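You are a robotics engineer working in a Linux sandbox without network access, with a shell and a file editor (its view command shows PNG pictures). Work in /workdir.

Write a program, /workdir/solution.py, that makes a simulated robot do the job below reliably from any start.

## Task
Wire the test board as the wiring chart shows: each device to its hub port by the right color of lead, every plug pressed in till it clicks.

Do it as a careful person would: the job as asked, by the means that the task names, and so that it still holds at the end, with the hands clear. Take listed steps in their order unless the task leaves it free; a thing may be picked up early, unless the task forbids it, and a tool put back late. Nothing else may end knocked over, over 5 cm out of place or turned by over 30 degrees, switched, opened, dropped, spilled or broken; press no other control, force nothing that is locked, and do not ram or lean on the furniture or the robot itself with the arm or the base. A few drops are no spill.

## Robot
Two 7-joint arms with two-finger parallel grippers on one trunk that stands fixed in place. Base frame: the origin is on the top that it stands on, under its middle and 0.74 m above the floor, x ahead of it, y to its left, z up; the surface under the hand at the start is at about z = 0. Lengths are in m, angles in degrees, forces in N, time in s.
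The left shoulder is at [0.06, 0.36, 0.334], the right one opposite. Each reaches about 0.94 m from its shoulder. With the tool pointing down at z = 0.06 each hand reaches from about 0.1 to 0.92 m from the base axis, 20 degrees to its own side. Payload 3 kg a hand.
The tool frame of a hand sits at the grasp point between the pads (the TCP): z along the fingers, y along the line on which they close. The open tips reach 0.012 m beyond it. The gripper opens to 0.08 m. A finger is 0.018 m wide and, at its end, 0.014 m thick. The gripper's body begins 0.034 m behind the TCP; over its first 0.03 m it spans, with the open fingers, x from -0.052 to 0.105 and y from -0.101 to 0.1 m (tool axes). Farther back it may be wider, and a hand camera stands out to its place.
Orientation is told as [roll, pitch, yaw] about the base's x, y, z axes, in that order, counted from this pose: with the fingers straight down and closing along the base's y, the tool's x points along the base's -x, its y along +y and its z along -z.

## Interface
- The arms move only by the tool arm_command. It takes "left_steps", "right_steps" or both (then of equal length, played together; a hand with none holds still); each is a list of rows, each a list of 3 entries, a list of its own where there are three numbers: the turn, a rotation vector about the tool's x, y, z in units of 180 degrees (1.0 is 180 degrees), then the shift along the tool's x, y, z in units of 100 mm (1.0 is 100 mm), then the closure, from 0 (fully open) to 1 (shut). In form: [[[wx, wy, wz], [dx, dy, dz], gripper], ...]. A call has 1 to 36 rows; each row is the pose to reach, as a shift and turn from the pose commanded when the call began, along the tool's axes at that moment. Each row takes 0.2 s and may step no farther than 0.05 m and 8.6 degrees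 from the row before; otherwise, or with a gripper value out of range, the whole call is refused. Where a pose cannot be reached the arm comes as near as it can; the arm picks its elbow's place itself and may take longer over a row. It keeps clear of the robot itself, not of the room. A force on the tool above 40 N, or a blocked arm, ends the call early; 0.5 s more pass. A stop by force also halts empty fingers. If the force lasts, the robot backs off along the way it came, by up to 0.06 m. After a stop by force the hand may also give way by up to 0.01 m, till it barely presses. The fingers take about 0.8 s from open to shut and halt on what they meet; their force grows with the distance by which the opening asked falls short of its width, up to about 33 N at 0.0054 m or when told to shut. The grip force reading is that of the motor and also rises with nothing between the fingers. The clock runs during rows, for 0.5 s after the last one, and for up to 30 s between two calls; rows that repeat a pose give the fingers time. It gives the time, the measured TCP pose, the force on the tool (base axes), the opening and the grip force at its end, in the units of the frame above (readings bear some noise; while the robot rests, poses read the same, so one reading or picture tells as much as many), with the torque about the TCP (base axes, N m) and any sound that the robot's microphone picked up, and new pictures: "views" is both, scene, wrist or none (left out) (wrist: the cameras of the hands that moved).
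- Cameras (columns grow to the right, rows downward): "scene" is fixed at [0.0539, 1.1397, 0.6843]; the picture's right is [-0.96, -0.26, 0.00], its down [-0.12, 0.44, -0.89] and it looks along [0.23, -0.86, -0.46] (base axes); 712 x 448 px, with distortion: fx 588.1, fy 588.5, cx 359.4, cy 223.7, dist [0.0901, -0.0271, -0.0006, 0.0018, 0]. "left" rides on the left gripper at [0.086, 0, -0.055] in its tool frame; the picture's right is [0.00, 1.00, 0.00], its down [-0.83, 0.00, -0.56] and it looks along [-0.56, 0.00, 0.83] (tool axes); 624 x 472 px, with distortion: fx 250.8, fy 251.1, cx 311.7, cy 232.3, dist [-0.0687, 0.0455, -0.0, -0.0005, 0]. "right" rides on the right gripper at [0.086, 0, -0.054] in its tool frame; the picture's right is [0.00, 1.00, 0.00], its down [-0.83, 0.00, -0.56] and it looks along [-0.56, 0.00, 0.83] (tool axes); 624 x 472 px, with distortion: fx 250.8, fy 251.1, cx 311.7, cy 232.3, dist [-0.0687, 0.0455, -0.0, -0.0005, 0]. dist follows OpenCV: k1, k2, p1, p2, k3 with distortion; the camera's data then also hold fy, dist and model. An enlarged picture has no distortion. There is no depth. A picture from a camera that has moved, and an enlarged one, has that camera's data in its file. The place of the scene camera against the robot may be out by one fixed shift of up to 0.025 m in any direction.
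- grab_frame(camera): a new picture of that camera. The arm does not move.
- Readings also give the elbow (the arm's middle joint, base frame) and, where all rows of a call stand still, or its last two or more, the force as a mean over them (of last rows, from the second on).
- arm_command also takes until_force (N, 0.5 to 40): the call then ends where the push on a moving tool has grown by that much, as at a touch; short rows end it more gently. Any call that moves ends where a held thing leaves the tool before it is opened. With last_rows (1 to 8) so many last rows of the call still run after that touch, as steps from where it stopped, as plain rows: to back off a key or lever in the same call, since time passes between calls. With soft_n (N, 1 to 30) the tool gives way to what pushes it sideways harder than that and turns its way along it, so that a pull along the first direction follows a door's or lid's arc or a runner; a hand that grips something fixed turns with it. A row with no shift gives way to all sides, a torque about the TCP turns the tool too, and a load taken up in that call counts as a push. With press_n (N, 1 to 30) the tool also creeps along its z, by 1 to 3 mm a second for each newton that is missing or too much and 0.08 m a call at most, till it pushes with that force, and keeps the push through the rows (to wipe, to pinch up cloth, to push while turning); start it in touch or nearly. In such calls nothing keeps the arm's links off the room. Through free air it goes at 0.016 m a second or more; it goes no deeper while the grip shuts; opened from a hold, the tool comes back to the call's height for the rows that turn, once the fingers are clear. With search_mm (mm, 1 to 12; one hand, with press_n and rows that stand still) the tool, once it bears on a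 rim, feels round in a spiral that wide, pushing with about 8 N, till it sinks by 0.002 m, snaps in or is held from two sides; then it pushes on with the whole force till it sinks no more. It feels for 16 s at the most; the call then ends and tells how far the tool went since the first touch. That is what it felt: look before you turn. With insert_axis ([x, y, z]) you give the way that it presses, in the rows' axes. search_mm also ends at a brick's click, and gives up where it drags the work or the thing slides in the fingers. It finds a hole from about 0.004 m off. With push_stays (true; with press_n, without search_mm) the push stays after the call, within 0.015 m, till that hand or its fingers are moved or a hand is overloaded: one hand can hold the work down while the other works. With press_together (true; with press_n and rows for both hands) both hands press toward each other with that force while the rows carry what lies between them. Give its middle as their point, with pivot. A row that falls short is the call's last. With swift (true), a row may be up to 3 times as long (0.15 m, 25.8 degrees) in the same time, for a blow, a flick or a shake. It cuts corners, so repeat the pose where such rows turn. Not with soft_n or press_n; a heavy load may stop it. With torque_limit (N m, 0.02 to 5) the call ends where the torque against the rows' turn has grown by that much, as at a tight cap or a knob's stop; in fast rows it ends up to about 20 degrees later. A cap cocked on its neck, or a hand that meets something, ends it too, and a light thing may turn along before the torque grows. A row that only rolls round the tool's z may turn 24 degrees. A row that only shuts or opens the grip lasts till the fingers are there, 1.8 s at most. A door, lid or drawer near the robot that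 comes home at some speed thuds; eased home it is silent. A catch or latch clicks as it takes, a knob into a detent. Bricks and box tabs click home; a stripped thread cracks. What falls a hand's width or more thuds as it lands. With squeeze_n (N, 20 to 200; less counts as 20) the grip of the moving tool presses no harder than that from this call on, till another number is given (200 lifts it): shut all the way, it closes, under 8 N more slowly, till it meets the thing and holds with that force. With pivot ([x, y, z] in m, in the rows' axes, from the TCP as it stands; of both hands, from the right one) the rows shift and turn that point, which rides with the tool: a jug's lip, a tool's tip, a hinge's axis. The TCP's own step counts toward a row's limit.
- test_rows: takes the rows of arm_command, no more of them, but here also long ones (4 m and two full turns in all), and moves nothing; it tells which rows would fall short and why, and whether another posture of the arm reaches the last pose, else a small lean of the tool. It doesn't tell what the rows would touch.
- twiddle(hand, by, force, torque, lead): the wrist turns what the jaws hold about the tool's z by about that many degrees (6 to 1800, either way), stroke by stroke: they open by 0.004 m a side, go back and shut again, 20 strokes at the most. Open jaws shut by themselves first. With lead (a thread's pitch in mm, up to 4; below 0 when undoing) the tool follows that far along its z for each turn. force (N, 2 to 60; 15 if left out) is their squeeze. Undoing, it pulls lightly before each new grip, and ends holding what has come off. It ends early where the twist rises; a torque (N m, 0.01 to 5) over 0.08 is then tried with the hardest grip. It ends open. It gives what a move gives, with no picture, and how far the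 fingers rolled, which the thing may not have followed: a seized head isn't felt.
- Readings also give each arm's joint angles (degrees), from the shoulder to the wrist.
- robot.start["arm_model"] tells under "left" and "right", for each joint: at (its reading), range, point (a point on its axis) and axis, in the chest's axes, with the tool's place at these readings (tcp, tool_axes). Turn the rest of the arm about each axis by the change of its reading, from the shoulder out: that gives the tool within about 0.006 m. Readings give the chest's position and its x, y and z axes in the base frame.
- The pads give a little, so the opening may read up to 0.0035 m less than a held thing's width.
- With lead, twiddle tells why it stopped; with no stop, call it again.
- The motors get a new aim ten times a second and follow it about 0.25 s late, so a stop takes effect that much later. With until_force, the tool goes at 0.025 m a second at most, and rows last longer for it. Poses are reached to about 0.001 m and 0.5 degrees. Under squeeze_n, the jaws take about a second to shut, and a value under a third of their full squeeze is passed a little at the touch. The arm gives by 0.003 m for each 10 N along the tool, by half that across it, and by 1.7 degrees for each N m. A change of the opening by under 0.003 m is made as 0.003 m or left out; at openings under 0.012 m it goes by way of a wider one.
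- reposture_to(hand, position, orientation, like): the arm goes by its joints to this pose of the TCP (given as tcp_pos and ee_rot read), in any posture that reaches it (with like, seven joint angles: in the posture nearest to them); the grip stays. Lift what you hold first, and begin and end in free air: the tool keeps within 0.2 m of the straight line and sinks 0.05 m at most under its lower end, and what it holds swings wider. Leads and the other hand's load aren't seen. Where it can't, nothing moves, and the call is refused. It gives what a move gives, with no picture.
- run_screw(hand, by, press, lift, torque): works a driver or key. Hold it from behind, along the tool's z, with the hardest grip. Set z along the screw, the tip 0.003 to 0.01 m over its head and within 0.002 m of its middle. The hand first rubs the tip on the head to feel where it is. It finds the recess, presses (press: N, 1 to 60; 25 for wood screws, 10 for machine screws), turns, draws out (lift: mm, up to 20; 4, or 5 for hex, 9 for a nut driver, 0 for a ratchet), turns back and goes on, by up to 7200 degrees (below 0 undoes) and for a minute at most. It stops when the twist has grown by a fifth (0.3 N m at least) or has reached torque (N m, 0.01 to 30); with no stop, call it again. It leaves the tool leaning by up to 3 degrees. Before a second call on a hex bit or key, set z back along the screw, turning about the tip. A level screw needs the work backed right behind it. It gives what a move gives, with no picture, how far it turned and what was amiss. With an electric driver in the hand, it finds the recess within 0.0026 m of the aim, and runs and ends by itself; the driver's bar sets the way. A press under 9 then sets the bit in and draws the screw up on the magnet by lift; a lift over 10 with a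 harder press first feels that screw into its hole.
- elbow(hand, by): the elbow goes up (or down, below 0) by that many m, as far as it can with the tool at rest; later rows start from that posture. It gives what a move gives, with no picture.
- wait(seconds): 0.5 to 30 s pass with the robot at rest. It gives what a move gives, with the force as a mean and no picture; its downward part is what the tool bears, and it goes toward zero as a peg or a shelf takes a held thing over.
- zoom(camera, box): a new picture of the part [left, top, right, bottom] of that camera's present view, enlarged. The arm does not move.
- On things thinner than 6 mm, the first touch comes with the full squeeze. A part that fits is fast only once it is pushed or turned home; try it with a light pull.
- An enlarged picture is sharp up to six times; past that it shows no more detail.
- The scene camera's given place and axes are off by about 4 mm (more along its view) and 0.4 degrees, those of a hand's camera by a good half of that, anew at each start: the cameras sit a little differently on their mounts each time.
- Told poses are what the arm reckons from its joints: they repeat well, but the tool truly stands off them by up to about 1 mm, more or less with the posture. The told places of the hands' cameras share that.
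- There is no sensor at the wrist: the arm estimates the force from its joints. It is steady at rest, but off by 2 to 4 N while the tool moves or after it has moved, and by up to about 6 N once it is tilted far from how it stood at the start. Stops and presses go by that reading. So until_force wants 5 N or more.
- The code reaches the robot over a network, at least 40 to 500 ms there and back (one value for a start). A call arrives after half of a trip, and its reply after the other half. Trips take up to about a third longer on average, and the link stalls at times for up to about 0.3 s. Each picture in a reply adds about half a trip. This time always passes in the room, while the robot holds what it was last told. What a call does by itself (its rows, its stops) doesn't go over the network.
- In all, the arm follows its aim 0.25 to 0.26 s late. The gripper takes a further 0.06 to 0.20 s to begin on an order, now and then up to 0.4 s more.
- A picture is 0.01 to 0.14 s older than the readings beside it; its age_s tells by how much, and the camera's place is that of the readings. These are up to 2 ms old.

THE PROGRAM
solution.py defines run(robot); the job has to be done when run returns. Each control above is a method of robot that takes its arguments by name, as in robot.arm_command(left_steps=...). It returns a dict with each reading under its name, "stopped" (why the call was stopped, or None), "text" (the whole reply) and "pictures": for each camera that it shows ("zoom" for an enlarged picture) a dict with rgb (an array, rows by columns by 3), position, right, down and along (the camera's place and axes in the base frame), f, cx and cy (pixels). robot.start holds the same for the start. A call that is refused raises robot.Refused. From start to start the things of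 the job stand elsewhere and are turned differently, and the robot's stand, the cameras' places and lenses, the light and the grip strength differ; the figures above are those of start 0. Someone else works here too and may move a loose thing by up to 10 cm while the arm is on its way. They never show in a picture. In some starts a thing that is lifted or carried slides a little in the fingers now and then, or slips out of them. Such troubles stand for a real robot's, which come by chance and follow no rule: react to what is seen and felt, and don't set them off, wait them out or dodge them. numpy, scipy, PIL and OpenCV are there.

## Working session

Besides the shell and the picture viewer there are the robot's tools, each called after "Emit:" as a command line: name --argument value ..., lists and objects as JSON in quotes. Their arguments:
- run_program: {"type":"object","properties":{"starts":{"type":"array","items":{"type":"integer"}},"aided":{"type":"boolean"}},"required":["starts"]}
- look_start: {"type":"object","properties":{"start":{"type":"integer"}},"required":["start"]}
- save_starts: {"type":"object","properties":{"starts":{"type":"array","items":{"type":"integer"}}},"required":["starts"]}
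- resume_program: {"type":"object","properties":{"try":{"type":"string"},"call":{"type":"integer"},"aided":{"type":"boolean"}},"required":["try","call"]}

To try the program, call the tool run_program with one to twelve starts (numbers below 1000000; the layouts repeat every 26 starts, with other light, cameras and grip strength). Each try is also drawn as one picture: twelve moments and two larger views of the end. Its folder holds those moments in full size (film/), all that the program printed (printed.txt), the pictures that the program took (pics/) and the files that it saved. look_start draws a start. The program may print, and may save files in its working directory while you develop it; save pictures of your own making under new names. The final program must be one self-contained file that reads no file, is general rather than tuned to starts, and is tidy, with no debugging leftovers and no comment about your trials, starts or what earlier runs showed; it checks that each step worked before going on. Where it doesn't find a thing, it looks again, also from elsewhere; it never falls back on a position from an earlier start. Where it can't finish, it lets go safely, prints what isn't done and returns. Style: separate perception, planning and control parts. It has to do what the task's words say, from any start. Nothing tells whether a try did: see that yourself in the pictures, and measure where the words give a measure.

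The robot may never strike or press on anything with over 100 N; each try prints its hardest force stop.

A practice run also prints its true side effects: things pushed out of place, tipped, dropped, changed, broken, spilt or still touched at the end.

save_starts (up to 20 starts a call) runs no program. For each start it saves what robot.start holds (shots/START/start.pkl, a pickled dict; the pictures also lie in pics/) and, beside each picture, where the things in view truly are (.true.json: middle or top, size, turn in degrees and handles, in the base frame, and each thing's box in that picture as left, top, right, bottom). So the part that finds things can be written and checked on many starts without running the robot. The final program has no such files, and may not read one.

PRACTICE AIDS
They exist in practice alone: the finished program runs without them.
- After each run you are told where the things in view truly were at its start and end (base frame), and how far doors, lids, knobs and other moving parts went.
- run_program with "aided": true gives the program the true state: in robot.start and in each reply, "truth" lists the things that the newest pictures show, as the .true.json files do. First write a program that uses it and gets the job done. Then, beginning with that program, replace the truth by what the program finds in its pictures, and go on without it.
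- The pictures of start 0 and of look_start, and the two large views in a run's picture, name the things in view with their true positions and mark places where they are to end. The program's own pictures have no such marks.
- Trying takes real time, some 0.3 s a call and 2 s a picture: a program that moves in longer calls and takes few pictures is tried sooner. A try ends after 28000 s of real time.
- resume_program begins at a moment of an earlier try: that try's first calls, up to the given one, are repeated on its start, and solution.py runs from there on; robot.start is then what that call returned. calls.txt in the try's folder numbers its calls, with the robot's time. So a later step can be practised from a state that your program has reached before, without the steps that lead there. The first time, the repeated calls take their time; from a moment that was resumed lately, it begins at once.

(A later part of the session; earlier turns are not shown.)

```bash
cd /workdir && ls -la . src dev runs | head -100 && cat src/a_head.py
```

```text
.:
total 48
drwxr-xr-x  9 agent agent 4096 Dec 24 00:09 .
drwxr-xr-x 22 root  root  4096 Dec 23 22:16 ..
drwxr-xr-x  2 agent agent 4096 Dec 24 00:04 dev
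drwxr-xr-x  2 agent agent 4096 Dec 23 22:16 pics
drwxr-xr-x 20 agent agent 4096 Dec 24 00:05 runs
drwxr-xr-x 28 agent agent 4096 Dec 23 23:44 shots
-rw-r--r--  1 agent agent 6437 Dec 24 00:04 solution.py
drwxr-xr-x  2 agent agent 4096 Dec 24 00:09 src
drwxr-xr-x  3 agent agent 4096 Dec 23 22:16 start0
drwxr-xr-x  2 agent agent 4096 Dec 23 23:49 view

dev:
total 48
drwxr-xr-x 2 agent agent 4096 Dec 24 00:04 .
drwxr-xr-x 9 agent agent 4096 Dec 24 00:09 ..
-rw-r--r-- 1 agent agent 2418 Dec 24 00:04 base.py
-rw-r--r-- 1 agent agent 1304 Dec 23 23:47 e1.py
-rw-r--r-- 1 agent agent 1718 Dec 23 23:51 e2.py
-rw-r--r-- 1 agent agent 1340 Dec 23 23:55 e3.py
-rw-r--r-- 1 agent agent 1380 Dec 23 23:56 e4.py
-rw-r--r-- 1 agent agent  616 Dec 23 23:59 e5.py
-rw-r--r-- 1 agent agent  835 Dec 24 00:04 e6.py
-rw-r--r-- 1 agent agent  772 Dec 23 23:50 geo.py
-rw-r--r-- 1 agent agent 3183 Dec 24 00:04 kin0.py
-rw-r--r-- 1 agent agent  995 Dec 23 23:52 mont.py

runs:
total 80
drwxr-xr-x 20 agent agent 4096 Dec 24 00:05 .
drwxr-xr-x  9 agent agent 4096 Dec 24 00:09 ..
drwxr-xr-x  4 agent agent 4096 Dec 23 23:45 003_start0
drwxr-xr-x  4 agent agent 4096 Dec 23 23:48 004_start1
drwxr-xr-x  4 agent agent 4096 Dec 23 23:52 005_start1
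drwxr-xr-x  4 agent agent 4096 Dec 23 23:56 006_start1
drwxr-xr-x  4 agent agent 4096 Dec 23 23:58 007_start1
drwxr-xr-x  4 agent agent 4096 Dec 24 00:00 008_start1
drwxr-xr-x  4 agent agent 4096 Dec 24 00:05 009_start0
drwxr-xr-x  4 agent agent 4096 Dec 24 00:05 009_start1
drwxr-xr-x  4 agent agent 4096 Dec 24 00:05 009_start10
drwxr-xr-x  4 agent agent 4096 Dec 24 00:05 009_start11
drwxr-xr-x  4 agent agent 4096 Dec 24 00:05 009_start2
drwxr-xr-x  4 agent agent 4096 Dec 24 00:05 009_start3
drwxr-xr-x  4 agent agent 4096 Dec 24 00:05 009_start4
drwxr-xr-x  4 agent agent 4096 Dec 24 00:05 009_start5
drwxr-xr-x  4 agent agent 4096 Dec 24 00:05 009_start6
drwxr-xr-x  4 agent agent 4096 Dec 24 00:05 009_start7
drwxr-xr-x  4 agent agent 4096 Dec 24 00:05 009_start8
drwxr-xr-x  4 agent agent 4096 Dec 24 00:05 009_start9

src:
total 36
drwxr-xr-x 2 agent agent  4096 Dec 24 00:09 .
drwxr-xr-x 9 agent agent  4096 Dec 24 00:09 ..
-rw-r--r-- 1 agent agent  2705 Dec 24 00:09 a_head.py
-rw-r--r-- 1 agent agent  3690 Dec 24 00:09 b_things.py
-rw-r--r-- 1 agent agent 18551 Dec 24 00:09 c_perception.py
"""Wire the test board as its wiring chart shows.

The plugs lie flat and the sockets face up.  So one hand picks a plug up by its nut, the
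other takes it over from behind, stands it upright and presses it in till it snaps.
Lengths are in m, angles in degrees, all in the base frame unless said otherwise.
"""
from dataclasses import dataclass
from itertools import product

import cv2
import numpy as np
from scipy.optimize import least_squares, linear_sum_assignment
from scipy.spatial.transform import Rotation

HANDS = ("left", "right")
OTHER = {"left": "right", "right": "left"}
UP = np.array([0.0, 0.0, 1.0])
TOOL_DOWN = np.diag([-1.0, 1.0, -1.0])


class Trouble(Exception):
    """A step did not work out."""


def unit(v):
    v = np.asarray(v, float)
    return v / np.maximum(np.linalg.norm(v, axis=-1, keepdims=True), 1e-12)


def flat(v):
    return np.asarray(v, float) * [1, 1, 0]


def heading(degrees):
    return np.array([np.cos(np.radians(degrees)), np.sin(np.radians(degrees)), 0.0])


def angle_between(a, b):
    return np.degrees(np.arccos(np.clip(np.sum(unit(a) * unit(b), axis=-1), -1, 1)))


def turn(axis, degrees):
    return Rotation.from_rotvec(unit(axis) * np.radians(degrees)).as_matrix()


def pose_of(rotation, position):
    pose = np.eye(4)
    pose[:3, :3], pose[:3, 3] = rotation, position
    return pose


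def axes_from(z, x):
    """The rotation with this z axis whose x axis is as near to x as it can be."""
    z = unit(z)
    x = unit(np.asarray(x, float) - np.dot(x, z) * z)
    return np.column_stack([x, np.cross(z, x), z])


def place(pose, points):
    return np.asarray(points, float) @ pose[:3, :3].T + pose[:3, 3]


def unplace(pose, points):
    return (np.asarray(points, float) - pose[:3, 3]) @ pose[:3, :3]


def shifted(pose, shift):
    return pose_of(pose[:3, :3], pose[:3, 3] + shift)


def backed_off(pose, distance):
    return shifted(pose, -distance * pose[:3, 2])


def pose_step(a, b):
    """Rotation vector (rad) and shift that lead from pose a to pose b, in a's axes."""
    return Rotation.from_matrix(a[:3, :3].T @ b[:3, :3]).as_rotvec(), unplace(a, b[:3, 3])


def pose_between(a, b, share):
    spin, shift = pose_step(a, b)
    return a @ pose_of(Rotation.from_rotvec(spin * share).as_matrix(), shift * share)


def box_grid(low, high, spacing):
    """Points that fill a box, its faces included."""
    ticks = [np.linspace(a, b, int(np.ceil((b - a) / spacing - 1e-6)) + 1) for a, b in zip(low, high)]
    return np.stack(np.meshgrid(*ticks, indexing="ij"), -1).reshape(-1, 3)


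def balls(centres, radius):
    centres = np.reshape(centres, (-1, 3))
    return np.column_stack([centres, np.broadcast_to(radius, len(centres))])
```

```bash
cd /workdir && cat src/b_things.py && cat src/c_perception.py
```

```text
# ======================================================================================
# The things of the job
# ======================================================================================

LEAD_HUES = {"red": 2, "yellow": 49, "green": 136, "blue": 221, "purple": 268}
HUB_HUE, SENSOR_HUE = 30, 180
CABLE_RADIUS = 0.002
CABLE_LENGTH = 0.29

# A plug from its tip backward: (from, to, radius there, radius here, coloured).
PLUG_PARTS = (
    (0.0020, 0.0105, 0.0043, 0.0043, False),
    (0.0105, 0.0200, 0.0070, 0.0070, False),
    (0.0200, 0.0395, 0.0074, 0.0074, True),
    (0.0395, 0.0430, 0.0074, 0.0047, True),
    (0.0430, 0.0530, 0.0047, 0.0030, True),
    (0.0530, 0.0620, CABLE_RADIUS, CABLE_RADIUS, True),
)
PIN_LENGTH, BODY_MIDDLE, PLUG_LENGTH, PLUG_RADIUS = 0.0105, 0.031, 0.053, 0.0075


@dataclass
class Plug:
    tip: np.ndarray
    axis: np.ndarray  # from the cable toward the tip
    match: float = 0.0  # how well the pictures agree with this pose, 0 to 1

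    def at(self, behind_tip):
        return self.tip - np.multiply.outer(behind_tip, self.axis)

    @property
    def middle(self):
        return self.at(BODY_MIDDLE)

    def placed(self, pose):
        return Plug(place(pose, self.tip), pose[:3, :3] @ self.axis, self.match)

    def seen_from(self, pose):
        return self.placed(np.linalg.inv(pose))

    def balls(self):
        return balls(self.at(np.array([0.005, 0.016, 0.026, 0.036, 0.048])), [0.005, 0.008, 0.008, 0.008, 0.005])


class Board:
    """Its frame lies on the hub's face amid the ports: x toward the devices, y toward port 1."""

    FACE_HEIGHT = 0.034
    HUB_SIZE = (0.046, 0.206)
    PORTS = np.array([[0.0, 0.032 * (2.5 - i), 0.0] for i in range(6)])
    SOCKETS = np.array([[0.072, 0.08 * (2 - i), 0.0] for i in range(5)])
    RING_RADII = (0.0095, 0.0065)
    PLATE = ((-0.041, -0.206, -0.034), (0.15, 0.206, -0.028))
    HUB = ((-0.032, -0.103, -0.028), (0.015, 0.103, 0.0))
    DEVICES = tuple(((0.041, y - 0.028, -0.028), (0.142, y + 0.028, 0.0)) for y in SOCKETS[:, 1])
    KNOBS = tuple(((0.118 - r, y - r, 0.0), (0.118 + r, y + r, h)) for y, r, h in
                  zip(SOCKETS[:, 1], (0.019, 0.018, 0.011, 0.014, 0.018), (0.022, 0.038, 0.022, 0.030, 0.014)))

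    def __init__(self, origin, yaw):
        self.yaw = yaw
        self.pose = pose_of(turn(UP, yaw), origin)
        self.holes = place(self.pose, np.vstack([self.PORTS, self.SOCKETS]))
        self.middle = place(self.pose, [0.04, 0.0, 0.0])

    def port_hole(self, port):
        return port

    def device_hole(self, device):
        return len(self.PORTS) + device

    def outlines(self, boxes):
        return [place(self.pose, list(product(*zip(low, high)))) for low, high in boxes]


class Chart:
    """Its frame lies on the table under its middle: x away from the reader, y to the left."""

    HALF_WIDTH, HALF_DEPTH, HEIGHT, LEAN = 0.21, 0.098, 0.265, 0.58
    BAR = ((-0.1425, 0.084), (0.1425, 0.122))
    PORT_DOTS = tuple((0.046 * (2.5 - i), 0.1127) for i in range(6))
    DEVICE_DOTS = tuple((0.0757 * (2 - i), 0.1973) for i in range(5))

    def __init__(self, x, y, yaw):
        self.pose = pose_of(turn(UP, yaw), [x, y, 0.0])

    def on_face(self, points):
        y, z = np.reshape(points, (-1, 2)).T
        return place(self.pose, np.column_stack([self.LEAN * z - 0.0985, y, z]))

    def outline(self):
        foot = place(self.pose, [[self.HALF_DEPTH, side * self.HALF_WIDTH, 0.0] for side in (-1, 1)])
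        face = self.on_face(list(product((-self.HALF_WIDTH, self.HALF_WIDTH), (0.0, self.HEIGHT))))
        return np.vstack([face, foot])


@dataclass
class Wire:
    colour: str
    device: int
    port: int


# ======================================================================================
# Perception
# ======================================================================================

class Picture:
    """A camera picture with its geometry.  `mount` corrects the camera's told pose."""

    def __init__(self, data, gains=(1.0, 1.0, 1.0), mount=np.eye(4)):
        self.rgb = data["rgb"].astype(np.float32) * np.float32(gains)
        told = Rotation.from_matrix(np.column_stack([data["right"], data["down"], data["along"]]))
        self.told_pose = pose_of(told.as_matrix(), data["position"])
        self.pose = self.told_pose @ mount
        self.focal = np.array([data["f"], data.get("fy", data["f"])])
        self.centre = np.array([data["cx"], data["cy"]])
        self.distortion = np.array(data.get("dist", np.zeros(5)), float)
        self.size = np.array(self.rgb.shape[1::-1])

    @property
    def position(self):
        return self.pose[:3, 3]

    def project(self, points, pose=None):
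        local = unplace(self.pose if pose is None else pose, points)
        x, y = np.moveaxis(np.clip(local[..., :2] / np.maximum(local[..., 2:], 1e-3), -3, 3), -1, 0)
        k1, k2, p1, p2, k3 = self.distortion
        r2 = x * x + y * y
        radial = 1 + r2 * (k1 + r2 * (k2 + r2 * k3))
        return np.stack([x * radial + 2 * p1 * x * y + p2 * (r2 + 2 * x * x),
                         y * radial + 2 * p2 * x * y + p1 * (r2 + 2 * y * y)], -1) * self.focal + self.centre

    def shows(self, points, border=0):
        pixels = self.project(points)
        return np.all((pixels >= border) & (pixels <= self.size - 1 - border), axis=-1)

    def rays(self, pixels):
        matrix = np.array([[self.focal[0], 0, self.centre[0]], [0, self.focal[1], self.centre[1]], [0, 0, 1]])
        ideal = cv2.undistortPoints(np.reshape(pixels, (-1, 1, 2)).astype(float), matrix, self.distortion)
        return unit(np.column_stack([ideal[:, 0], np.ones(len(ideal))])) @ self.pose[:3, :3].T

    def on_level(self, pixels, height):
        rays = self.rays(pixels)
        return self.position + rays * ((height - self.position[2]) / np.minimum(rays[:, 2:], -1e-3))

    def sample(self, image, points):
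        """What a per-pixel image holds at a two-dimensional array of points in space."""
        pixels = self.project(points).astype(np.float32)
        return cv2.remap(image, pixels, None, cv2.INTER_LINEAR, borderValue=0)

    def without(self, image, outlines, margin=2):
        """The image with the convex bodies around these point sets blanked out."""
        image = image.copy()
        for points in outlines:
            shares = np.linspace(0, 1, 5)[:, None, None, None]
            edges = (shares * points[:, None] + (1 - shares) * points[None]).reshape(-1, 3)
            hull = cv2.convexHull(np.round(self.project(edges)).astype(np.int32))
            cv2.fillConvexPoly(image, hull, 0)
            cv2.polylines(image, [hull], True, 0, 2 * margin + 1)
        return image

    def tint(self, hue, tolerance=20):
        """How strongly each pixel has this hue: its chroma, or 0 for another hue or for grey."""
        found, saturation, value = cv2.split(cv2.cvtColor(self.rgb, cv2.COLOR_RGB2HSV))
        off = np.abs((found - hue + 180) % 360 - 180)
        gate = np.clip((tolerance - off) / 5, 0, 1) * np.clip((saturation - 0.12) / 0.1, 0, 1)
        return (saturation * value * gate).astype(np.float32)

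    def lead_tint(self, colour):
        return self.tint(LEAD_HUES[colour], 14 if colour in ("red", "yellow") else 23)


def level_grid(centre, half_size, step):
    """A level square of points; rows run along x and columns along y."""
    xs, ys = (np.arange(-round(half / step), round(half / step) + 1) * step for half in np.broadcast_to(half_size, 2))
    return np.stack(np.meshgrid(xs, ys, [0.0], indexing="ij"), -1)[:, :, 0] + centre


def blobs(mask, least_area):
    count, labels, stats, _ = cv2.connectedComponentsWithStats(mask.astype(np.uint8))
    return [labels == i for i in range(1, count) if stats[i, cv2.CC_STAT_AREA] >= least_area]


def opened(mask, width):
    disc = cv2.getStructuringElement(cv2.MORPH_ELLIPSE, (width, width))
    return cv2.morphologyEx(mask.astype(np.uint8), cv2.MORPH_OPEN, disc)


def white_balance(picture):
    """Channel gains that make the bench top grey and give it a brightness of 80."""
    grid = level_grid([0.3, 0.0, 0.0], (0.2, 0.5), 0.01)
    colours = picture.sample(picture.rgb, grid)[picture.shows(grid, 2)]
    return 80 / np.maximum(np.median(colours, axis=0), 1)


def orange_bars(picture, height):
    """Long orange things, taken to lie at this height: middle, direction, length and width."""
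    bars = []
    for blob in blobs(opened(picture.tint(HUB_HUE, 12) > 70, 3), 150):
        outline = max(cv2.findContours(blob.astype(np.uint8), cv2.RETR_EXTERNAL, cv2.CHAIN_APPROX_NONE)[0], key=len)
        points = picture.on_level(outline, height)
        middle, (length, width), direction = cv2.minAreaRect(np.float32(points[:, :2] * 1000))
        if length < width:
            length, width, direction = width, length, direction + 90
        bars.append((np.append(np.array(middle) / 1000, height), direction, length / 1000, width / 1000))
    return bars


def find_board(picture):
    """The board's rough pose, from the orange hub and the teal sensor beside it."""
    teal = picture.tint(SENSOR_HUE, 18)
    for middle, direction, length, width in orange_bars(picture, Board.FACE_HEIGHT):
        if abs(length - Board.HUB_SIZE[1]) > 0.03 or abs(width - Board.HUB_SIZE[0]) > 0.025:
            continue
        for yaw in (direction - 90, direction + 90):
            board = Board(middle + 0.0085 * heading(yaw), (yaw + 180) % 360 - 180)
            face = place(board.pose, level_grid([0.09, 0.0, 0.0], (0.03, 0.02), 0.004))
            if np.mean(picture.sample(teal, face) > 25) > 0.4:
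                return board
    return None


def ring_response(picture, centre, reach, step):
    """How much like a socket's metal ring the picture looks, on a grid around centre."""
    rim = Board.RING_RADII[0] + 0.003
    radius = np.linalg.norm(level_grid(np.zeros(3), rim, step), axis=-1)
    grid = level_grid(centre, reach + rim, step)
    patch = picture.sample(picture.rgb, grid)
    response = 0
    for ring in Board.RING_RADII:
        offset = (radius - ring) / 0.0006
        kernel = offset * np.exp(-offset ** 2 / 2) / np.maximum(radius, step)
        kernel = np.where(kernel > 0, kernel / kernel[kernel > 0].sum(), -kernel / kernel[kernel < 0].sum())
        response = response + np.linalg.norm(cv2.filter2D(patch, -1, kernel.astype(np.float32)), axis=-1)
    cut = len(radius) // 2
    return response[cut:-cut, cut:-cut], grid[cut:-cut, cut:-cut]


def find_rings(picture, board, reach=0.012):
    """The pixels of the sockets that the picture shows clearly, by their number on the board."""
    step, found = 0.0004, {}
    for hole, centre in enumerate(board.holes):
        if not picture.shows(centre, 20):
            continue
        response, grid = ring_response(picture, centre, reach, step)
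        row, column = np.unravel_index(np.argmax(response), response.shape)
        if min(row, column) == 0 or max(row, column) == len(response) - 1 or response[row, column] < 60:
            continue
        point = grid[row, column].copy()
        for axis, (a, b, c) in enumerate((response[row - 1:row + 2, column], response[row, column - 1:column + 2])):
            point[axis] += step * (a - c) / (2 * (a - 2 * b + c) - 1e-9)
        found[hole] = picture.project(point)
    return found


def calibrate(sightings, board):
    """Fit the board's pose and one camera's mount to rings seen from several poses.

    Returns the board, the mount and the misses of the rings, in pixels.
    """
    def unpack(x):
        mount = pose_of(Rotation.from_rotvec(x[4:7]).as_matrix(), x[7:])
        return Board(x[:3], np.degrees(x[3])), mount

    def misses(x):
        fitted, mount = unpack(x)
        return np.vstack([picture.project(fitted.holes[list(rings)], picture.told_pose @ mount) - list(rings.values())
                          for picture, rings in sightings])

    def residuals(x):
        errors = misses(x).ravel() / 0.4
        expected = np.r_[(x[2] - Board.FACE_HEIGHT) / 0.0005, x[4:7] / 0.004, x[7:] / 0.002]
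        return np.r_[errors / (1 + (errors / 2) ** 2) ** 0.375, expected]

    start = np.r_[board.pose[:3, 3], np.radians(board.yaw), np.zeros(6)]
    x = least_squares(residuals, start, x_scale=0.001).x
    return (*unpack(x), np.linalg.norm(misses(x), axis=1))


def find_chart(picture):
    """The chart's pose, from the hub that is drawn on it."""
    (y0, z0), (y1, z1) = Chart.BAR
    orange = cv2.GaussianBlur(np.clip(picture.tint(HUB_HUE, 12) / 80, 0, 1), (0, 0), 1.0)
    face = np.stack(np.meshgrid(np.arange(y0 - 0.02, y1 + 0.02, 0.003), np.arange(z0 - 0.012, z1 + 0.012, 0.002)), -1)
    inside = np.all((face > [y0, z0]) & (face < [y1, z1]), axis=-1)

    def mismatch(x):
        return (picture.sample(orange, Chart(*x).on_face(face).reshape(*inside.shape, 3)) - inside).ravel()

    for middle, direction, length, _ in orange_bars(picture, (z0 + z1) / 2):
        if abs(length - (y1 - y0)) > 0.04:
            continue
        yaw = direction + 90 if heading(direction + 90) @ (middle - picture.position) > 0 else direction - 90
        x = np.append((middle - Chart(0, 0, yaw).on_face([0, (z0 + z1) / 2])[0])[:2], yaw)
        for _ in range(8):
            steps = np.diag([0.001, 0.001, 0.3])
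            slopes = np.column_stack([(mismatch(x + step) - mismatch(x - step)) / 2 for step in steps])
            x = x - steps @ np.clip(np.linalg.lstsq(slopes, mismatch(x), rcond=None)[0], -4, 4)
        if np.mean(mismatch(x) ** 2) < 0.2:
            return Chart(*x)
    return None


def read_chart(picture, chart):
    """The wires that the chart asks for: each colour has one dot on a device and one on a port."""
    spot = np.array(list(product((-0.002, 0.0, 0.002), repeat=2)))
    tints = [picture.lead_tint(colour) for colour in LEAD_HUES]
    places = []
    for dots in (Chart.DEVICE_DOTS, Chart.PORT_DOTS):
        points = np.array([chart.on_face(spot + dot) for dot in dots])
        strength = np.array([np.minimum(picture.sample(tint, points), 50).mean(axis=1) for tint in tints])
        colours, chosen = linear_sum_assignment(-strength)
        if strength[colours, chosen].min() < 20:
            return None
        places.append(chosen)
    return [Wire(colour, int(device), int(port)) for colour, device, port in zip(LEAD_HUES, *places)]


def find_bins(picture, hidden):
    """Points on the rims of the red parts bins."""
    mask = opened(picture.without(picture.lead_tint("red"), hidden) > 40, 3)
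    points = [np.zeros((0, 3))]
    for blob in blobs(mask, 400):
        rim = picture.on_level(np.argwhere(blob)[:, ::-1], 0.06)
        points.append(np.unique(np.round(rim / 0.02), axis=0) * 0.02)
    return np.vstack(points)


def plug_template(yaw, step):
    """A plug seen from above, for matching: coloured body and boot, none of it on nut and pin."""
    grid = level_grid(np.zeros(3), 0.034, step)
    behind, aside = BODY_MIDDLE - grid @ heading(yaw), np.abs(grid @ heading(yaw + 90))
    radius = np.interp(behind, [0.0195, 0.02, 0.0395, 0.043, 0.053, 0.062, 0.0625],
                       [-1, 0.007, 0.007, 0.0045, 0.003, 0.0015, -1])
    body = aside < radius
    around = (aside > np.maximum(radius, -0.003) + 0.002) & (aside < 0.014) & (behind > 0.008) & (behind < 0.056)
    return ((body * 1.0 - around * 0.7) / body.sum()).astype(np.float32)


def spot_plugs(picture, tint, centre, half_size, height=PLUG_RADIUS):
    """Plug-shaped patches in a tint image, taken to lie level at this height; the best first."""
    step, reach = 0.001, 50
    grid = level_grid([centre[0], centre[1], height], np.add(half_size, reach * step), step)
    top = np.clip(picture.sample(tint, grid) / 45 - 0.3, 0, 1)
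    yaws = np.arange(0, 360, 15)
    templates = [plug_template(yaw, step) for yaw in yaws]
    found = []
    for blob in blobs(opened(top > 0.6, 9), 60):
        cells = np.argwhere(blob)
        if len(cells) > 2500:
            continue
        window = tuple(slice(max(low - reach, 0), high + reach) for low, high in zip(cells.min(0), cells.max(0)))
        scores = np.array([cv2.filter2D(top[window], -1, template) for template in templates]) * blob[window]
        while scores.max() > 0.45:
            k, row, column = np.unravel_index(np.argmax(scores), scores.shape)
            middle = grid[window][row, column]
            found.append(Plug(middle + BODY_MIDDLE * heading(yaws[k]), heading(yaws[k]), float(scores.max())))
            scores[:, np.linalg.norm(grid[window] - middle, axis=-1) < 0.014] = 0
    return sorted(found, key=lambda plug: -plug.match)


def plug_outlines(picture, plug):
    """The outline of each part of a plug in the picture, the farthest part first."""
    side = axes_from(plug.axis, picture.position - plug.middle + 1e-6)
    angles = np.linspace(0, 2 * np.pi, 16, endpoint=False)
    circle = np.column_stack([np.cos(angles), np.sin(angles)]) @ side[:, :2].T * 1.01
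    camera = (plug.tip - picture.position) @ plug.axis
    outlines = []
    for front, back, front_radius, back_radius, coloured in sorted(
            PLUG_PARTS, key=lambda part: -max(part[0] - camera, camera - part[1])):
        pixels = picture.project(np.vstack([plug.at(front) + front_radius * circle, plug.at(back) + back_radius * circle]))
        outlines.append((pixels[cv2.convexHull(np.float32(pixels), returnPoints=False)[:, 0]], coloured))
    return outlines


def depth_inside(outline, pixels):
    """How far pixels lie inside a convex outline; negative outside."""
    edges = np.roll(outline, -1, axis=0) - outline
    inward = unit(edges[:, ::-1] * [-1, 1])
    return np.min(pixels @ inward.T - np.sum(outline * inward, axis=1), axis=1)


def plug_cover(picture, plug, pixels, blur):
    """The share of each pixel that the plug's coloured part would fill."""
    cover = np.zeros(len(pixels))
    previous = np.full(len(pixels), -np.inf)
    for outline, coloured in plug_outlines(picture, plug):
        depth = depth_inside(outline, pixels)
        previous = np.maximum(previous, depth) if coloured else np.minimum(previous, -depth)
    return cover + 0.5 + 0.5 * np.tanh(0.8 * previous / blur)


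def plug_evidence(picture, tint, plug, blur_width):
    """Pixels around a plug's expected place, how coloured they are, and the blur in pixels."""
    scale = picture.focal[0] / unplace(picture.pose, plug.middle)[2]
    blur, margin = max(blur_width * scale, 0.7), (0.003 + 2 * blur_width) * scale
    ends = picture.project(plug.at(np.array([0.014, 0.050])))
    pad = PLUG_RADIUS * scale * 1.3 + margin
    low, high = np.maximum(ends.min(0) - pad, 0), np.minimum(ends.max(0) + pad, picture.size - 1)
    stride = max(int(0.0007 * scale), 1)
    pixels = np.mgrid[int(low[0]):int(high[0]):stride, int(low[1]):int(high[1]):stride].reshape(2, -1).T
    if len(pixels) < 50:
        return None
    ahead = Plug(plug.tip + 0.002 * plug.axis, plug.axis)
    near = np.max([depth_inside(outline, pixels) for outline, _ in plug_outlines(picture, ahead)], axis=0) > -margin
    cable = unit(ends[1] - ends[0])
    pixels = pixels[near & ((pixels - ends[1]) @ cable < margin + PLUG_RADIUS * scale * abs(
        unit(plug.middle - picture.position) @ plug.axis))]
    inside = plug_cover(picture, plug, pixels, blur) > 0.6
    if inside.sum() < 10:
        return None
    level = max(np.percentile(tint[pixels[inside, 1], pixels[inside, 0]], 60), 25)
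    share = cv2.GaussianBlur(np.clip(tint / (0.7 * level), 0, 1), (0, 0), max(blur * blur - 0.5, 0.01) ** 0.5)
    return pixels, share[pixels[:, 1], pixels[:, 0]], blur


def fit_plug(views, guess, side, spread, anchor=None):
    """Fit a plug's pose to (picture, tint) pairs.

    The pose is expected to differ from `anchor` (or the guess) by about `spread`: shifts along
    `side`, across it and along the plug, then tilts toward `side` and across it.
    """
    anchor = anchor or guess
    frame = axes_from(anchor.axis, side)
    sizes = np.array([0.001, 0.001, 0.001, 3.0, 3.0])
    spread = np.asarray(spread, float) / sizes

    def plug_at(x):
        axis = unit(frame @ np.append(np.radians(x[3:] * sizes[3:]), 1))
        return Plug(anchor.middle + frame @ (x[:3] * sizes[:3]) + BODY_MIDDLE * axis, axis)

    def errors(x, evidence):
        plug = plug_at(x)
        return [plug_cover(picture, plug, pixels, blur) - share for picture, (pixels, share, blur) in evidence]

    lean = guess.axis @ frame
    x = np.r_[(guess.middle - anchor.middle) @ frame, np.degrees(lean[:2] / max(lean[2], 0.3))] / sizes
    for blur_width, rounds in ((0.002, 4), (0.001, 3), (0.0005, 4)):
        evidence = [(picture, plug_evidence(picture, tint, plug_at(x), blur_width)) for picture, tint in views]
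        if any(seen is None for _, seen in evidence):
            return Plug(guess.tip, guess.axis, 0.0)
        for _ in range(rounds):
            now = errors(x, evidence)
            weights = np.concatenate([np.sqrt(3000 / len(e) / (1 + (e / 0.35) ** 2)) for e in now])
            now = np.concatenate(now)
            slopes = np.column_stack([(np.concatenate(errors(x + 0.1 * e, evidence)) - now) / 0.1 for e in np.eye(5)])
            system = np.vstack([slopes * weights[:, None], np.diag(1 / spread), 0.3 * np.eye(5)])
            target = np.r_[now * weights, x / spread, np.zeros(5)]
            x = x - np.clip(np.linalg.lstsq(system, target, rcond=None)[0], -3, 3)
    plug = plug_at(x)
    overlaps = []
    for picture, (pixels, share, blur) in evidence:
        cover = plug_cover(picture, plug, pixels, blur)
        overlaps.append(np.minimum(cover, share).sum() / np.maximum(cover, share).sum())
    plug.match = float(min(overlaps))
    return plug


def cable_points(picture, tint, centre, half_size, plugs):
    """Places on the table where a lead of this tint lies, apart from the given plugs."""
    bodies = [plug.at(np.array([0.008, 0.055]))[:, None] + box_grid([-0.006] * 3, [0.006] * 3, 1) for plug in plugs]
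    tint = picture.without(tint, [body.reshape(-1, 3) for body in bodies])
    grid = level_grid([centre[0], centre[1], CABLE_RADIUS], half_size, 0.001)
    points = grid[picture.sample(tint, grid) > 22]
    return flat(np.unique(np.round(points / 0.004), axis=0) * 0.004) + CABLE_RADIUS * UP
```

```bash
cd /workdir && cat dev/base.py && cat dev/kin0.py && cat dev/mont.py && cat solution.py | tail -60
```

```text
import pickle, json
import numpy as np, cv2
from scipy.spatial.transform import Rotation as Rot

VERBOSE = True
DOWN = np.diag([-1.0, 1.0, -1.0])

def rot_of(rpy):
    return Rot.from_euler('xyz', rpy, degrees=True).as_matrix() @ DOWN

def unit(v):
    v = np.asarray(v, float); return v / np.linalg.norm(v)

def frame(z, x):
    z = unit(z); x = unit(np.asarray(x, float) - np.dot(x, z) * z)
    return np.column_stack([x, np.cross(z, x), z])

class Bot:
    def __init__(s, robot):
        s.r = robot; s.s = robot.start; s.grip = {h: (0.0 if s.s[h+'_finger_gap']>0.07 else 1.0) for h in ('left','right')}; s.log = []
    def pose(s, h):
        return np.array(s.s[h + '_tcp_pos']), rot_of(s.s[h + '_ee_rot'])
    def show(s, h, tag=''):
        r = s.s
        extra = [l for l in r['text'].split('\n') if not l.startswith(('left_', 'right_', 'chest', 'time', 'left joints', 'right joints'))]
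        if VERBOSE: print(tag, h, 't', r['time'], r[h + '_tcp_pos'], r[h + '_ee_rot'], 'F', r[h + '_force'], 'gap', r[h + '_finger_gap'], r[h + '_gripper_force'], 'q', r[h+'_joint angles'], r['stopped'], extra)
    def go(s, h, p, R=None, grip=None, step=0.04, rstep=8, hold=1, tag='', **kw):
        p0, R0 = s.pose(h)
        R = R0 if R is None else R
        if grip is not None: s.grip[h] = grip
        rv = Rot.from_matrix(R0.T @ R).as_rotvec(); d = R0.T @ (np.asarray(p, float) - p0)
        n = int(max(1, np.ceil(np.linalg.norm(d) / step), np.ceil(np.degrees(np.linalg.norm(rv)) / rstep)))
        rows = [[list(rv * k / n / np.pi), list(d * k / n * 10), s.grip[h]] for k in range(1, n + 1)]
        rows += [rows[-1]] * hold
        s.s = s.r.arm_command(**{h + '_steps': rows[:36]}, **kw)
        s.show(h, tag)
        return s.s
    def close(s, h, g, n=2, **kw):
        s.grip[h] = g
        s.s = s.r.arm_command(**{h + '_steps': [[[0,0,0],[0,0,0],g]] * n}, **kw)
        s.show(h, 'grip')
        return s.s
    def pic(s, cam, name, box=None):
        r = s.r.grab_frame(camera=cam) if box is None else s.r.zoom(camera=cam, box=box)
        p = r['pictures'][cam if box is None else 'zoom']
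        cv2.imwrite(name + '.png', p['rgb'][:, :, ::-1])
        pickle.dump((p, {k: v for k, v in s.s.items() if k != 'pictures'}), open(name + '.pkl', 'wb'))
        if 'truth' in r: s.truth = r['truth']
        return p

def things(r):
    t = r['truth']
    return t['things'] if isinstance(t, dict) else t
DH = [(0, 0.333, 0), (0, 0, -90), (0, 0.316, 90), (0.0825, 0, 90), (-0.0825, 0.384, -90), (0, 0, 90), (0.088, 0, 90)]
class Kin:
    def __init__(s, side, start):
        m = start['arm_model'][side]
        s.side = side
        k = 1 if side == 'right' else -1
        s.sign = np.array([k, 1, k, -1, k, -1, k], float)
        s.off = np.array([0, 0, 0, 0, 0, 180, 45 * k], float)
        s.base = np.array(m['point'][0]) + [0, 0, 0.001]
        s.lo, s.hi = np.array(m['range']).T
        c, n = np.cos(np.radians(45 * k)), np.sin(np.radians(45 * k))
        s.tool = np.eye(4); s.tool[:3, :3] = np.array([[-c, -n, 0], [n, -c, 0], [0, 0, 1]]); s.tool[2, 3] = 0.207
    def frames(s, q):
        th = np.radians(np.atleast_2d(q) * s.sign + s.off)
        T = np.tile(np.eye(4), (len(th), 1, 1)); T[:, :3, 3] = s.base
        out = []
        for j, (a, d, al) in enumerate(DH):
            ca, sa = round(np.cos(np.radians(al))), round(np.sin(np.radians(al)))
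            c, n = np.cos(th[:, j]), np.sin(th[:, j])
            A = np.zeros_like(T)
            A[:, 0, 0] = c; A[:, 0, 1] = -n; A[:, 0, 3] = a
            A[:, 1, 0] = n * ca; A[:, 1, 1] = c * ca; A[:, 1, 2] = -sa; A[:, 1, 3] = -d * sa
            A[:, 2, 0] = n * sa; A[:, 2, 1] = c * sa; A[:, 2, 2] = ca; A[:, 2, 3] = d * ca; A[:, 3, 3] = 1
            T = T @ A; out.append(T)
        out.append(T @ s.tool)
        return np.stack(out, 1)
    def ik(s, p, R, q0, iters=80, rest=None):
        q = np.array(np.atleast_2d(q0), float); p = np.atleast_2d(p); R = R.reshape(-1, 3, 3)
        for it in range(iters):
            F = s.frames(q); T = F[:, 7]
            e = np.hstack([p - T[:, :3, 3], 0.3 * Rot.from_matrix(R @ T[:, :3, :3].transpose(0, 2, 1)).as_rotvec()])
            z = F[:, :7, :3, 2] * s.sign[:, None]
            J = np.concatenate([np.cross(z, T[:, None, :3, 3] - F[:, :7, :3, 3]), 0.3 * z], 2).transpose(0, 2, 1)
            Ji = J.transpose(0, 2, 1) @ np.linalg.inv(J @ J.transpose(0, 2, 1) + 1e-4 * np.eye(6))
            g = np.zeros_like(q)
            if it < iters - 8:
                g[:, 2] = -0.15 * q[:, 2]; g[:, 4] = -0.03 * q[:, 4]
                g += 0.5 * (np.maximum(s.lo + 20 - q, 0) - np.maximum(q - s.hi + 20, 0))
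            g = np.radians(g)
            dq = np.degrees((Ji @ (e - (J @ g[..., None])[..., 0])[..., None])[..., 0] + g)
            dq *= np.minimum(1, 20 / np.abs(dq).max(1, keepdims=True).clip(1e-9))
            q = np.clip(q + dq, s.lo + 2, s.hi - 2)
        return q, np.linalg.norm(e, axis=1)
def rpy_of(R):
    return [float(v) for v in Rot.from_matrix(R @ DOWN).as_euler('xyz', degrees=True)]
def repost(b, h, p, R, seed=None):
    K = Kin(h, b.r.start if 'arm_model' in b.r.start else pickle.load(open('/workdir/shots/1/start.pkl','rb')))
    seeds = np.array([[q1, 0, 0, 120, 0, 50, q7] for q1 in (0, 50) for q7 in (-150, -50, 60)], float)
    q, e = K.ik(np.tile(p, (6, 1)), np.tile(R, (6, 1, 1)), seeds)
    cur = np.array(b.s[h + '_joint angles'])
    i = np.argmin(e * 1e5 + np.abs(q - cur).max(1))
    b.s = b.r.reposture_to(hand=h, position=[float(v) for v in p], orientation=rpy_of(R), like=[float(v) for v in q[i]])
    b.show(h, 'repost')
import sys, cv2, numpy as np, glob, os
def montage(files, cols, w=None, out='/workdir/view/a.png', crop=None):
    ims=[]
    for f in files:
        im=cv2.imread(f)
        if im is None: continue
        if crop: im=im[crop[1]:crop[3],crop[0]:crop[2]]
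        w=w or im.shape[1]
        im=cv2.resize(im,(w,int(im.shape[0]*w/im.shape[1])),interpolation=cv2.INTER_AREA)
        cv2.putText(im,os.path.basename(f)[:-4],(4,14),0,0.45,(0,255,255),1); ims.append(im)
    h=max(i.shape[0] for i in ims)
    ims=[np.pad(i,((0,h-i.shape[0]),(0,0),(0,0))) for i in ims]
    while len(ims)%cols: ims.append(np.zeros_like(ims[0]))
    cv2.imwrite(out,np.vstack([np.hstack(ims[i:i+cols]) for i in range(0,len(ims),cols)]))
if __name__=='__main__':
    d=sorted(glob.glob('/workdir/runs/*'))[-1] if sys.argv[1]=='last' else sorted(glob.glob('/workdir/runs/'+sys.argv[1]+'*'))[-1]
    fs=[]
    for n in sys.argv[4:]: fs+=sorted(glob.glob(d+'/'+n+'.png'))
    montage(fs,int(sys.argv[2]),int(sys.argv[3]))
        s.lo, s.hi = np.array(m['range']).T
        c, n = np.cos(np.radians(45 * k)), np.sin(np.radians(45 * k))
        s.tool = np.eye(4); s.tool[:3, :3] = np.array([[-c, -n, 0], [n, -c, 0], [0, 0, 1]]); s.tool[2, 3] = 0.207
    def frames(s, q):
        th = np.radians(np.atleast_2d(q) * s.sign + s.off)
        T = np.tile(np.eye(4), (len(th), 1, 1)); T[:, :3, 3] = s.base
        out = []
        for j, (a, d, al) in enumerate(DH):
            ca, sa = round(np.cos(np.radians(al))), round(np.sin(np.radians(al)))
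            c, n = np.cos(th[:, j]), np.sin(th[:, j])
            A = np.zeros_like(T)
            A[:, 0, 0] = c; A[:, 0, 1] = -n; A[:, 0, 3] = a
            A[:, 1, 0] = n * ca; A[:, 1, 1] = c * ca; A[:, 1, 2] = -sa; A[:, 1, 3] = -d * sa
            A[:, 2, 0] = n * sa; A[:, 2, 1] = c * sa; A[:, 2, 2] = ca; A[:, 2, 3] = d * ca; A[:, 3, 3] = 1
            T = T @ A; out.append(T)
        out.append(T @ s.tool)
        return np.stack(out, 1)
    def ik(s, p, R, q0, iters=80, rest=None):
        q = np.array(np.atleast_2d(q0), float); p = np.atleast_2d(p); R = R.reshape(-1, 3, 3)
        for it in range(iters):
            F = s.frames(q); T = F[:, 7]
            e = np.hstack([p - T[:, :3, 3], 0.3 * Rot.from_matrix(R @ T[:, :3, :3].transpose(0, 2, 1)).as_rotvec()])
            z = F[:, :7, :3, 2] * s.sign[:, None]
            J = np.concatenate([np.cross(z, T[:, None, :3, 3] - F[:, :7, :3, 3]), 0.3 * z], 2).transpose(0, 2, 1)
            Ji = J.transpose(0, 2, 1) @ np.linalg.inv(J @ J.transpose(0, 2, 1) + 1e-4 * np.eye(6))
            g = np.zeros_like(q)
            if it < iters - 8:
                g[:, 2] = -0.15 * q[:, 2]; g[:, 4] = -0.03 * q[:, 4]
                g += 0.5 * (np.maximum(s.lo + 20 - q, 0) - np.maximum(q - s.hi + 20, 0))
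            g = np.radians(g)
            dq = np.degrees((Ji @ (e - (J @ g[..., None])[..., 0])[..., None])[..., 0] + g)
            dq *= np.minimum(1, 20 / np.abs(dq).max(1, keepdims=True).clip(1e-9))
            q = np.clip(q + dq, s.lo + 2, s.hi - 2)
        return q, np.linalg.norm(e, axis=1)
def rpy_of(R):
    return [float(v) for v in Rot.from_matrix(R @ DOWN).as_euler('xyz', degrees=True)]
def repost(b, h, p, R, seed=None):
    K = Kin(h, b.r.start if 'arm_model' in b.r.start else pickle.load(open('/workdir/shots/1/start.pkl','rb')))
    seeds = np.array([[q1, 0, 0, 120, 0, 50, q7] for q1 in (0, 50) for q7 in (-150, -50, 60)], float)
    q, e = K.ik(np.tile(p, (6, 1)), np.tile(R, (6, 1, 1)), seeds)
    cur = np.array(b.s[h + '_joint angles'])
    i = np.argmin(e * 1e5 + np.abs(q - cur).max(1))
    b.s = b.r.reposture_to(hand=h, position=[float(v) for v in p], orientation=rpy_of(R), like=[float(v) for v in q[i]])
    b.show(h, 'repost')
def run(robot):
    b = Bot(robot)
    for h, k in (('left', 1), ('right', -1)):
        p, R = b.pose(h)
        b.go(h, [p[0] - 0.04, p[1], 0.42], R)
    repost(b, 'left', [0.38, 0.27, 0.42], rot_of([0, 15, 0]))
    repost(b, 'right', [0.38, -0.27, 0.42], rot_of([0, 15, 0]))
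    b.s = robot.wait(seconds=0.5)
    b.pic('left', 'oL'); T = things({'truth': b.truth})
    b.pic('right', 'oR'); T += things({'truth': b.truth})
    repost(b, 'right', [0.25, -0.58, 0.48], rot_of([0, 0, -45]))
    repost(b, 'left', [0.36, -0.02, 0.40], rot_of([0, -15, 0])); b.s = robot.wait(seconds=0.5)
    b.pic('left', 'cL'); T += things({'truth': b.truth})
    repost(b, 'left', [0.33, -0.04, 0.2], rot_of([0, 25, 0])); b.s = robot.wait(seconds=0.5)
    b.pic('left', 'bL'); T += things({'truth': b.truth})
    json.dump(T, open('truth.json', 'w'))
```

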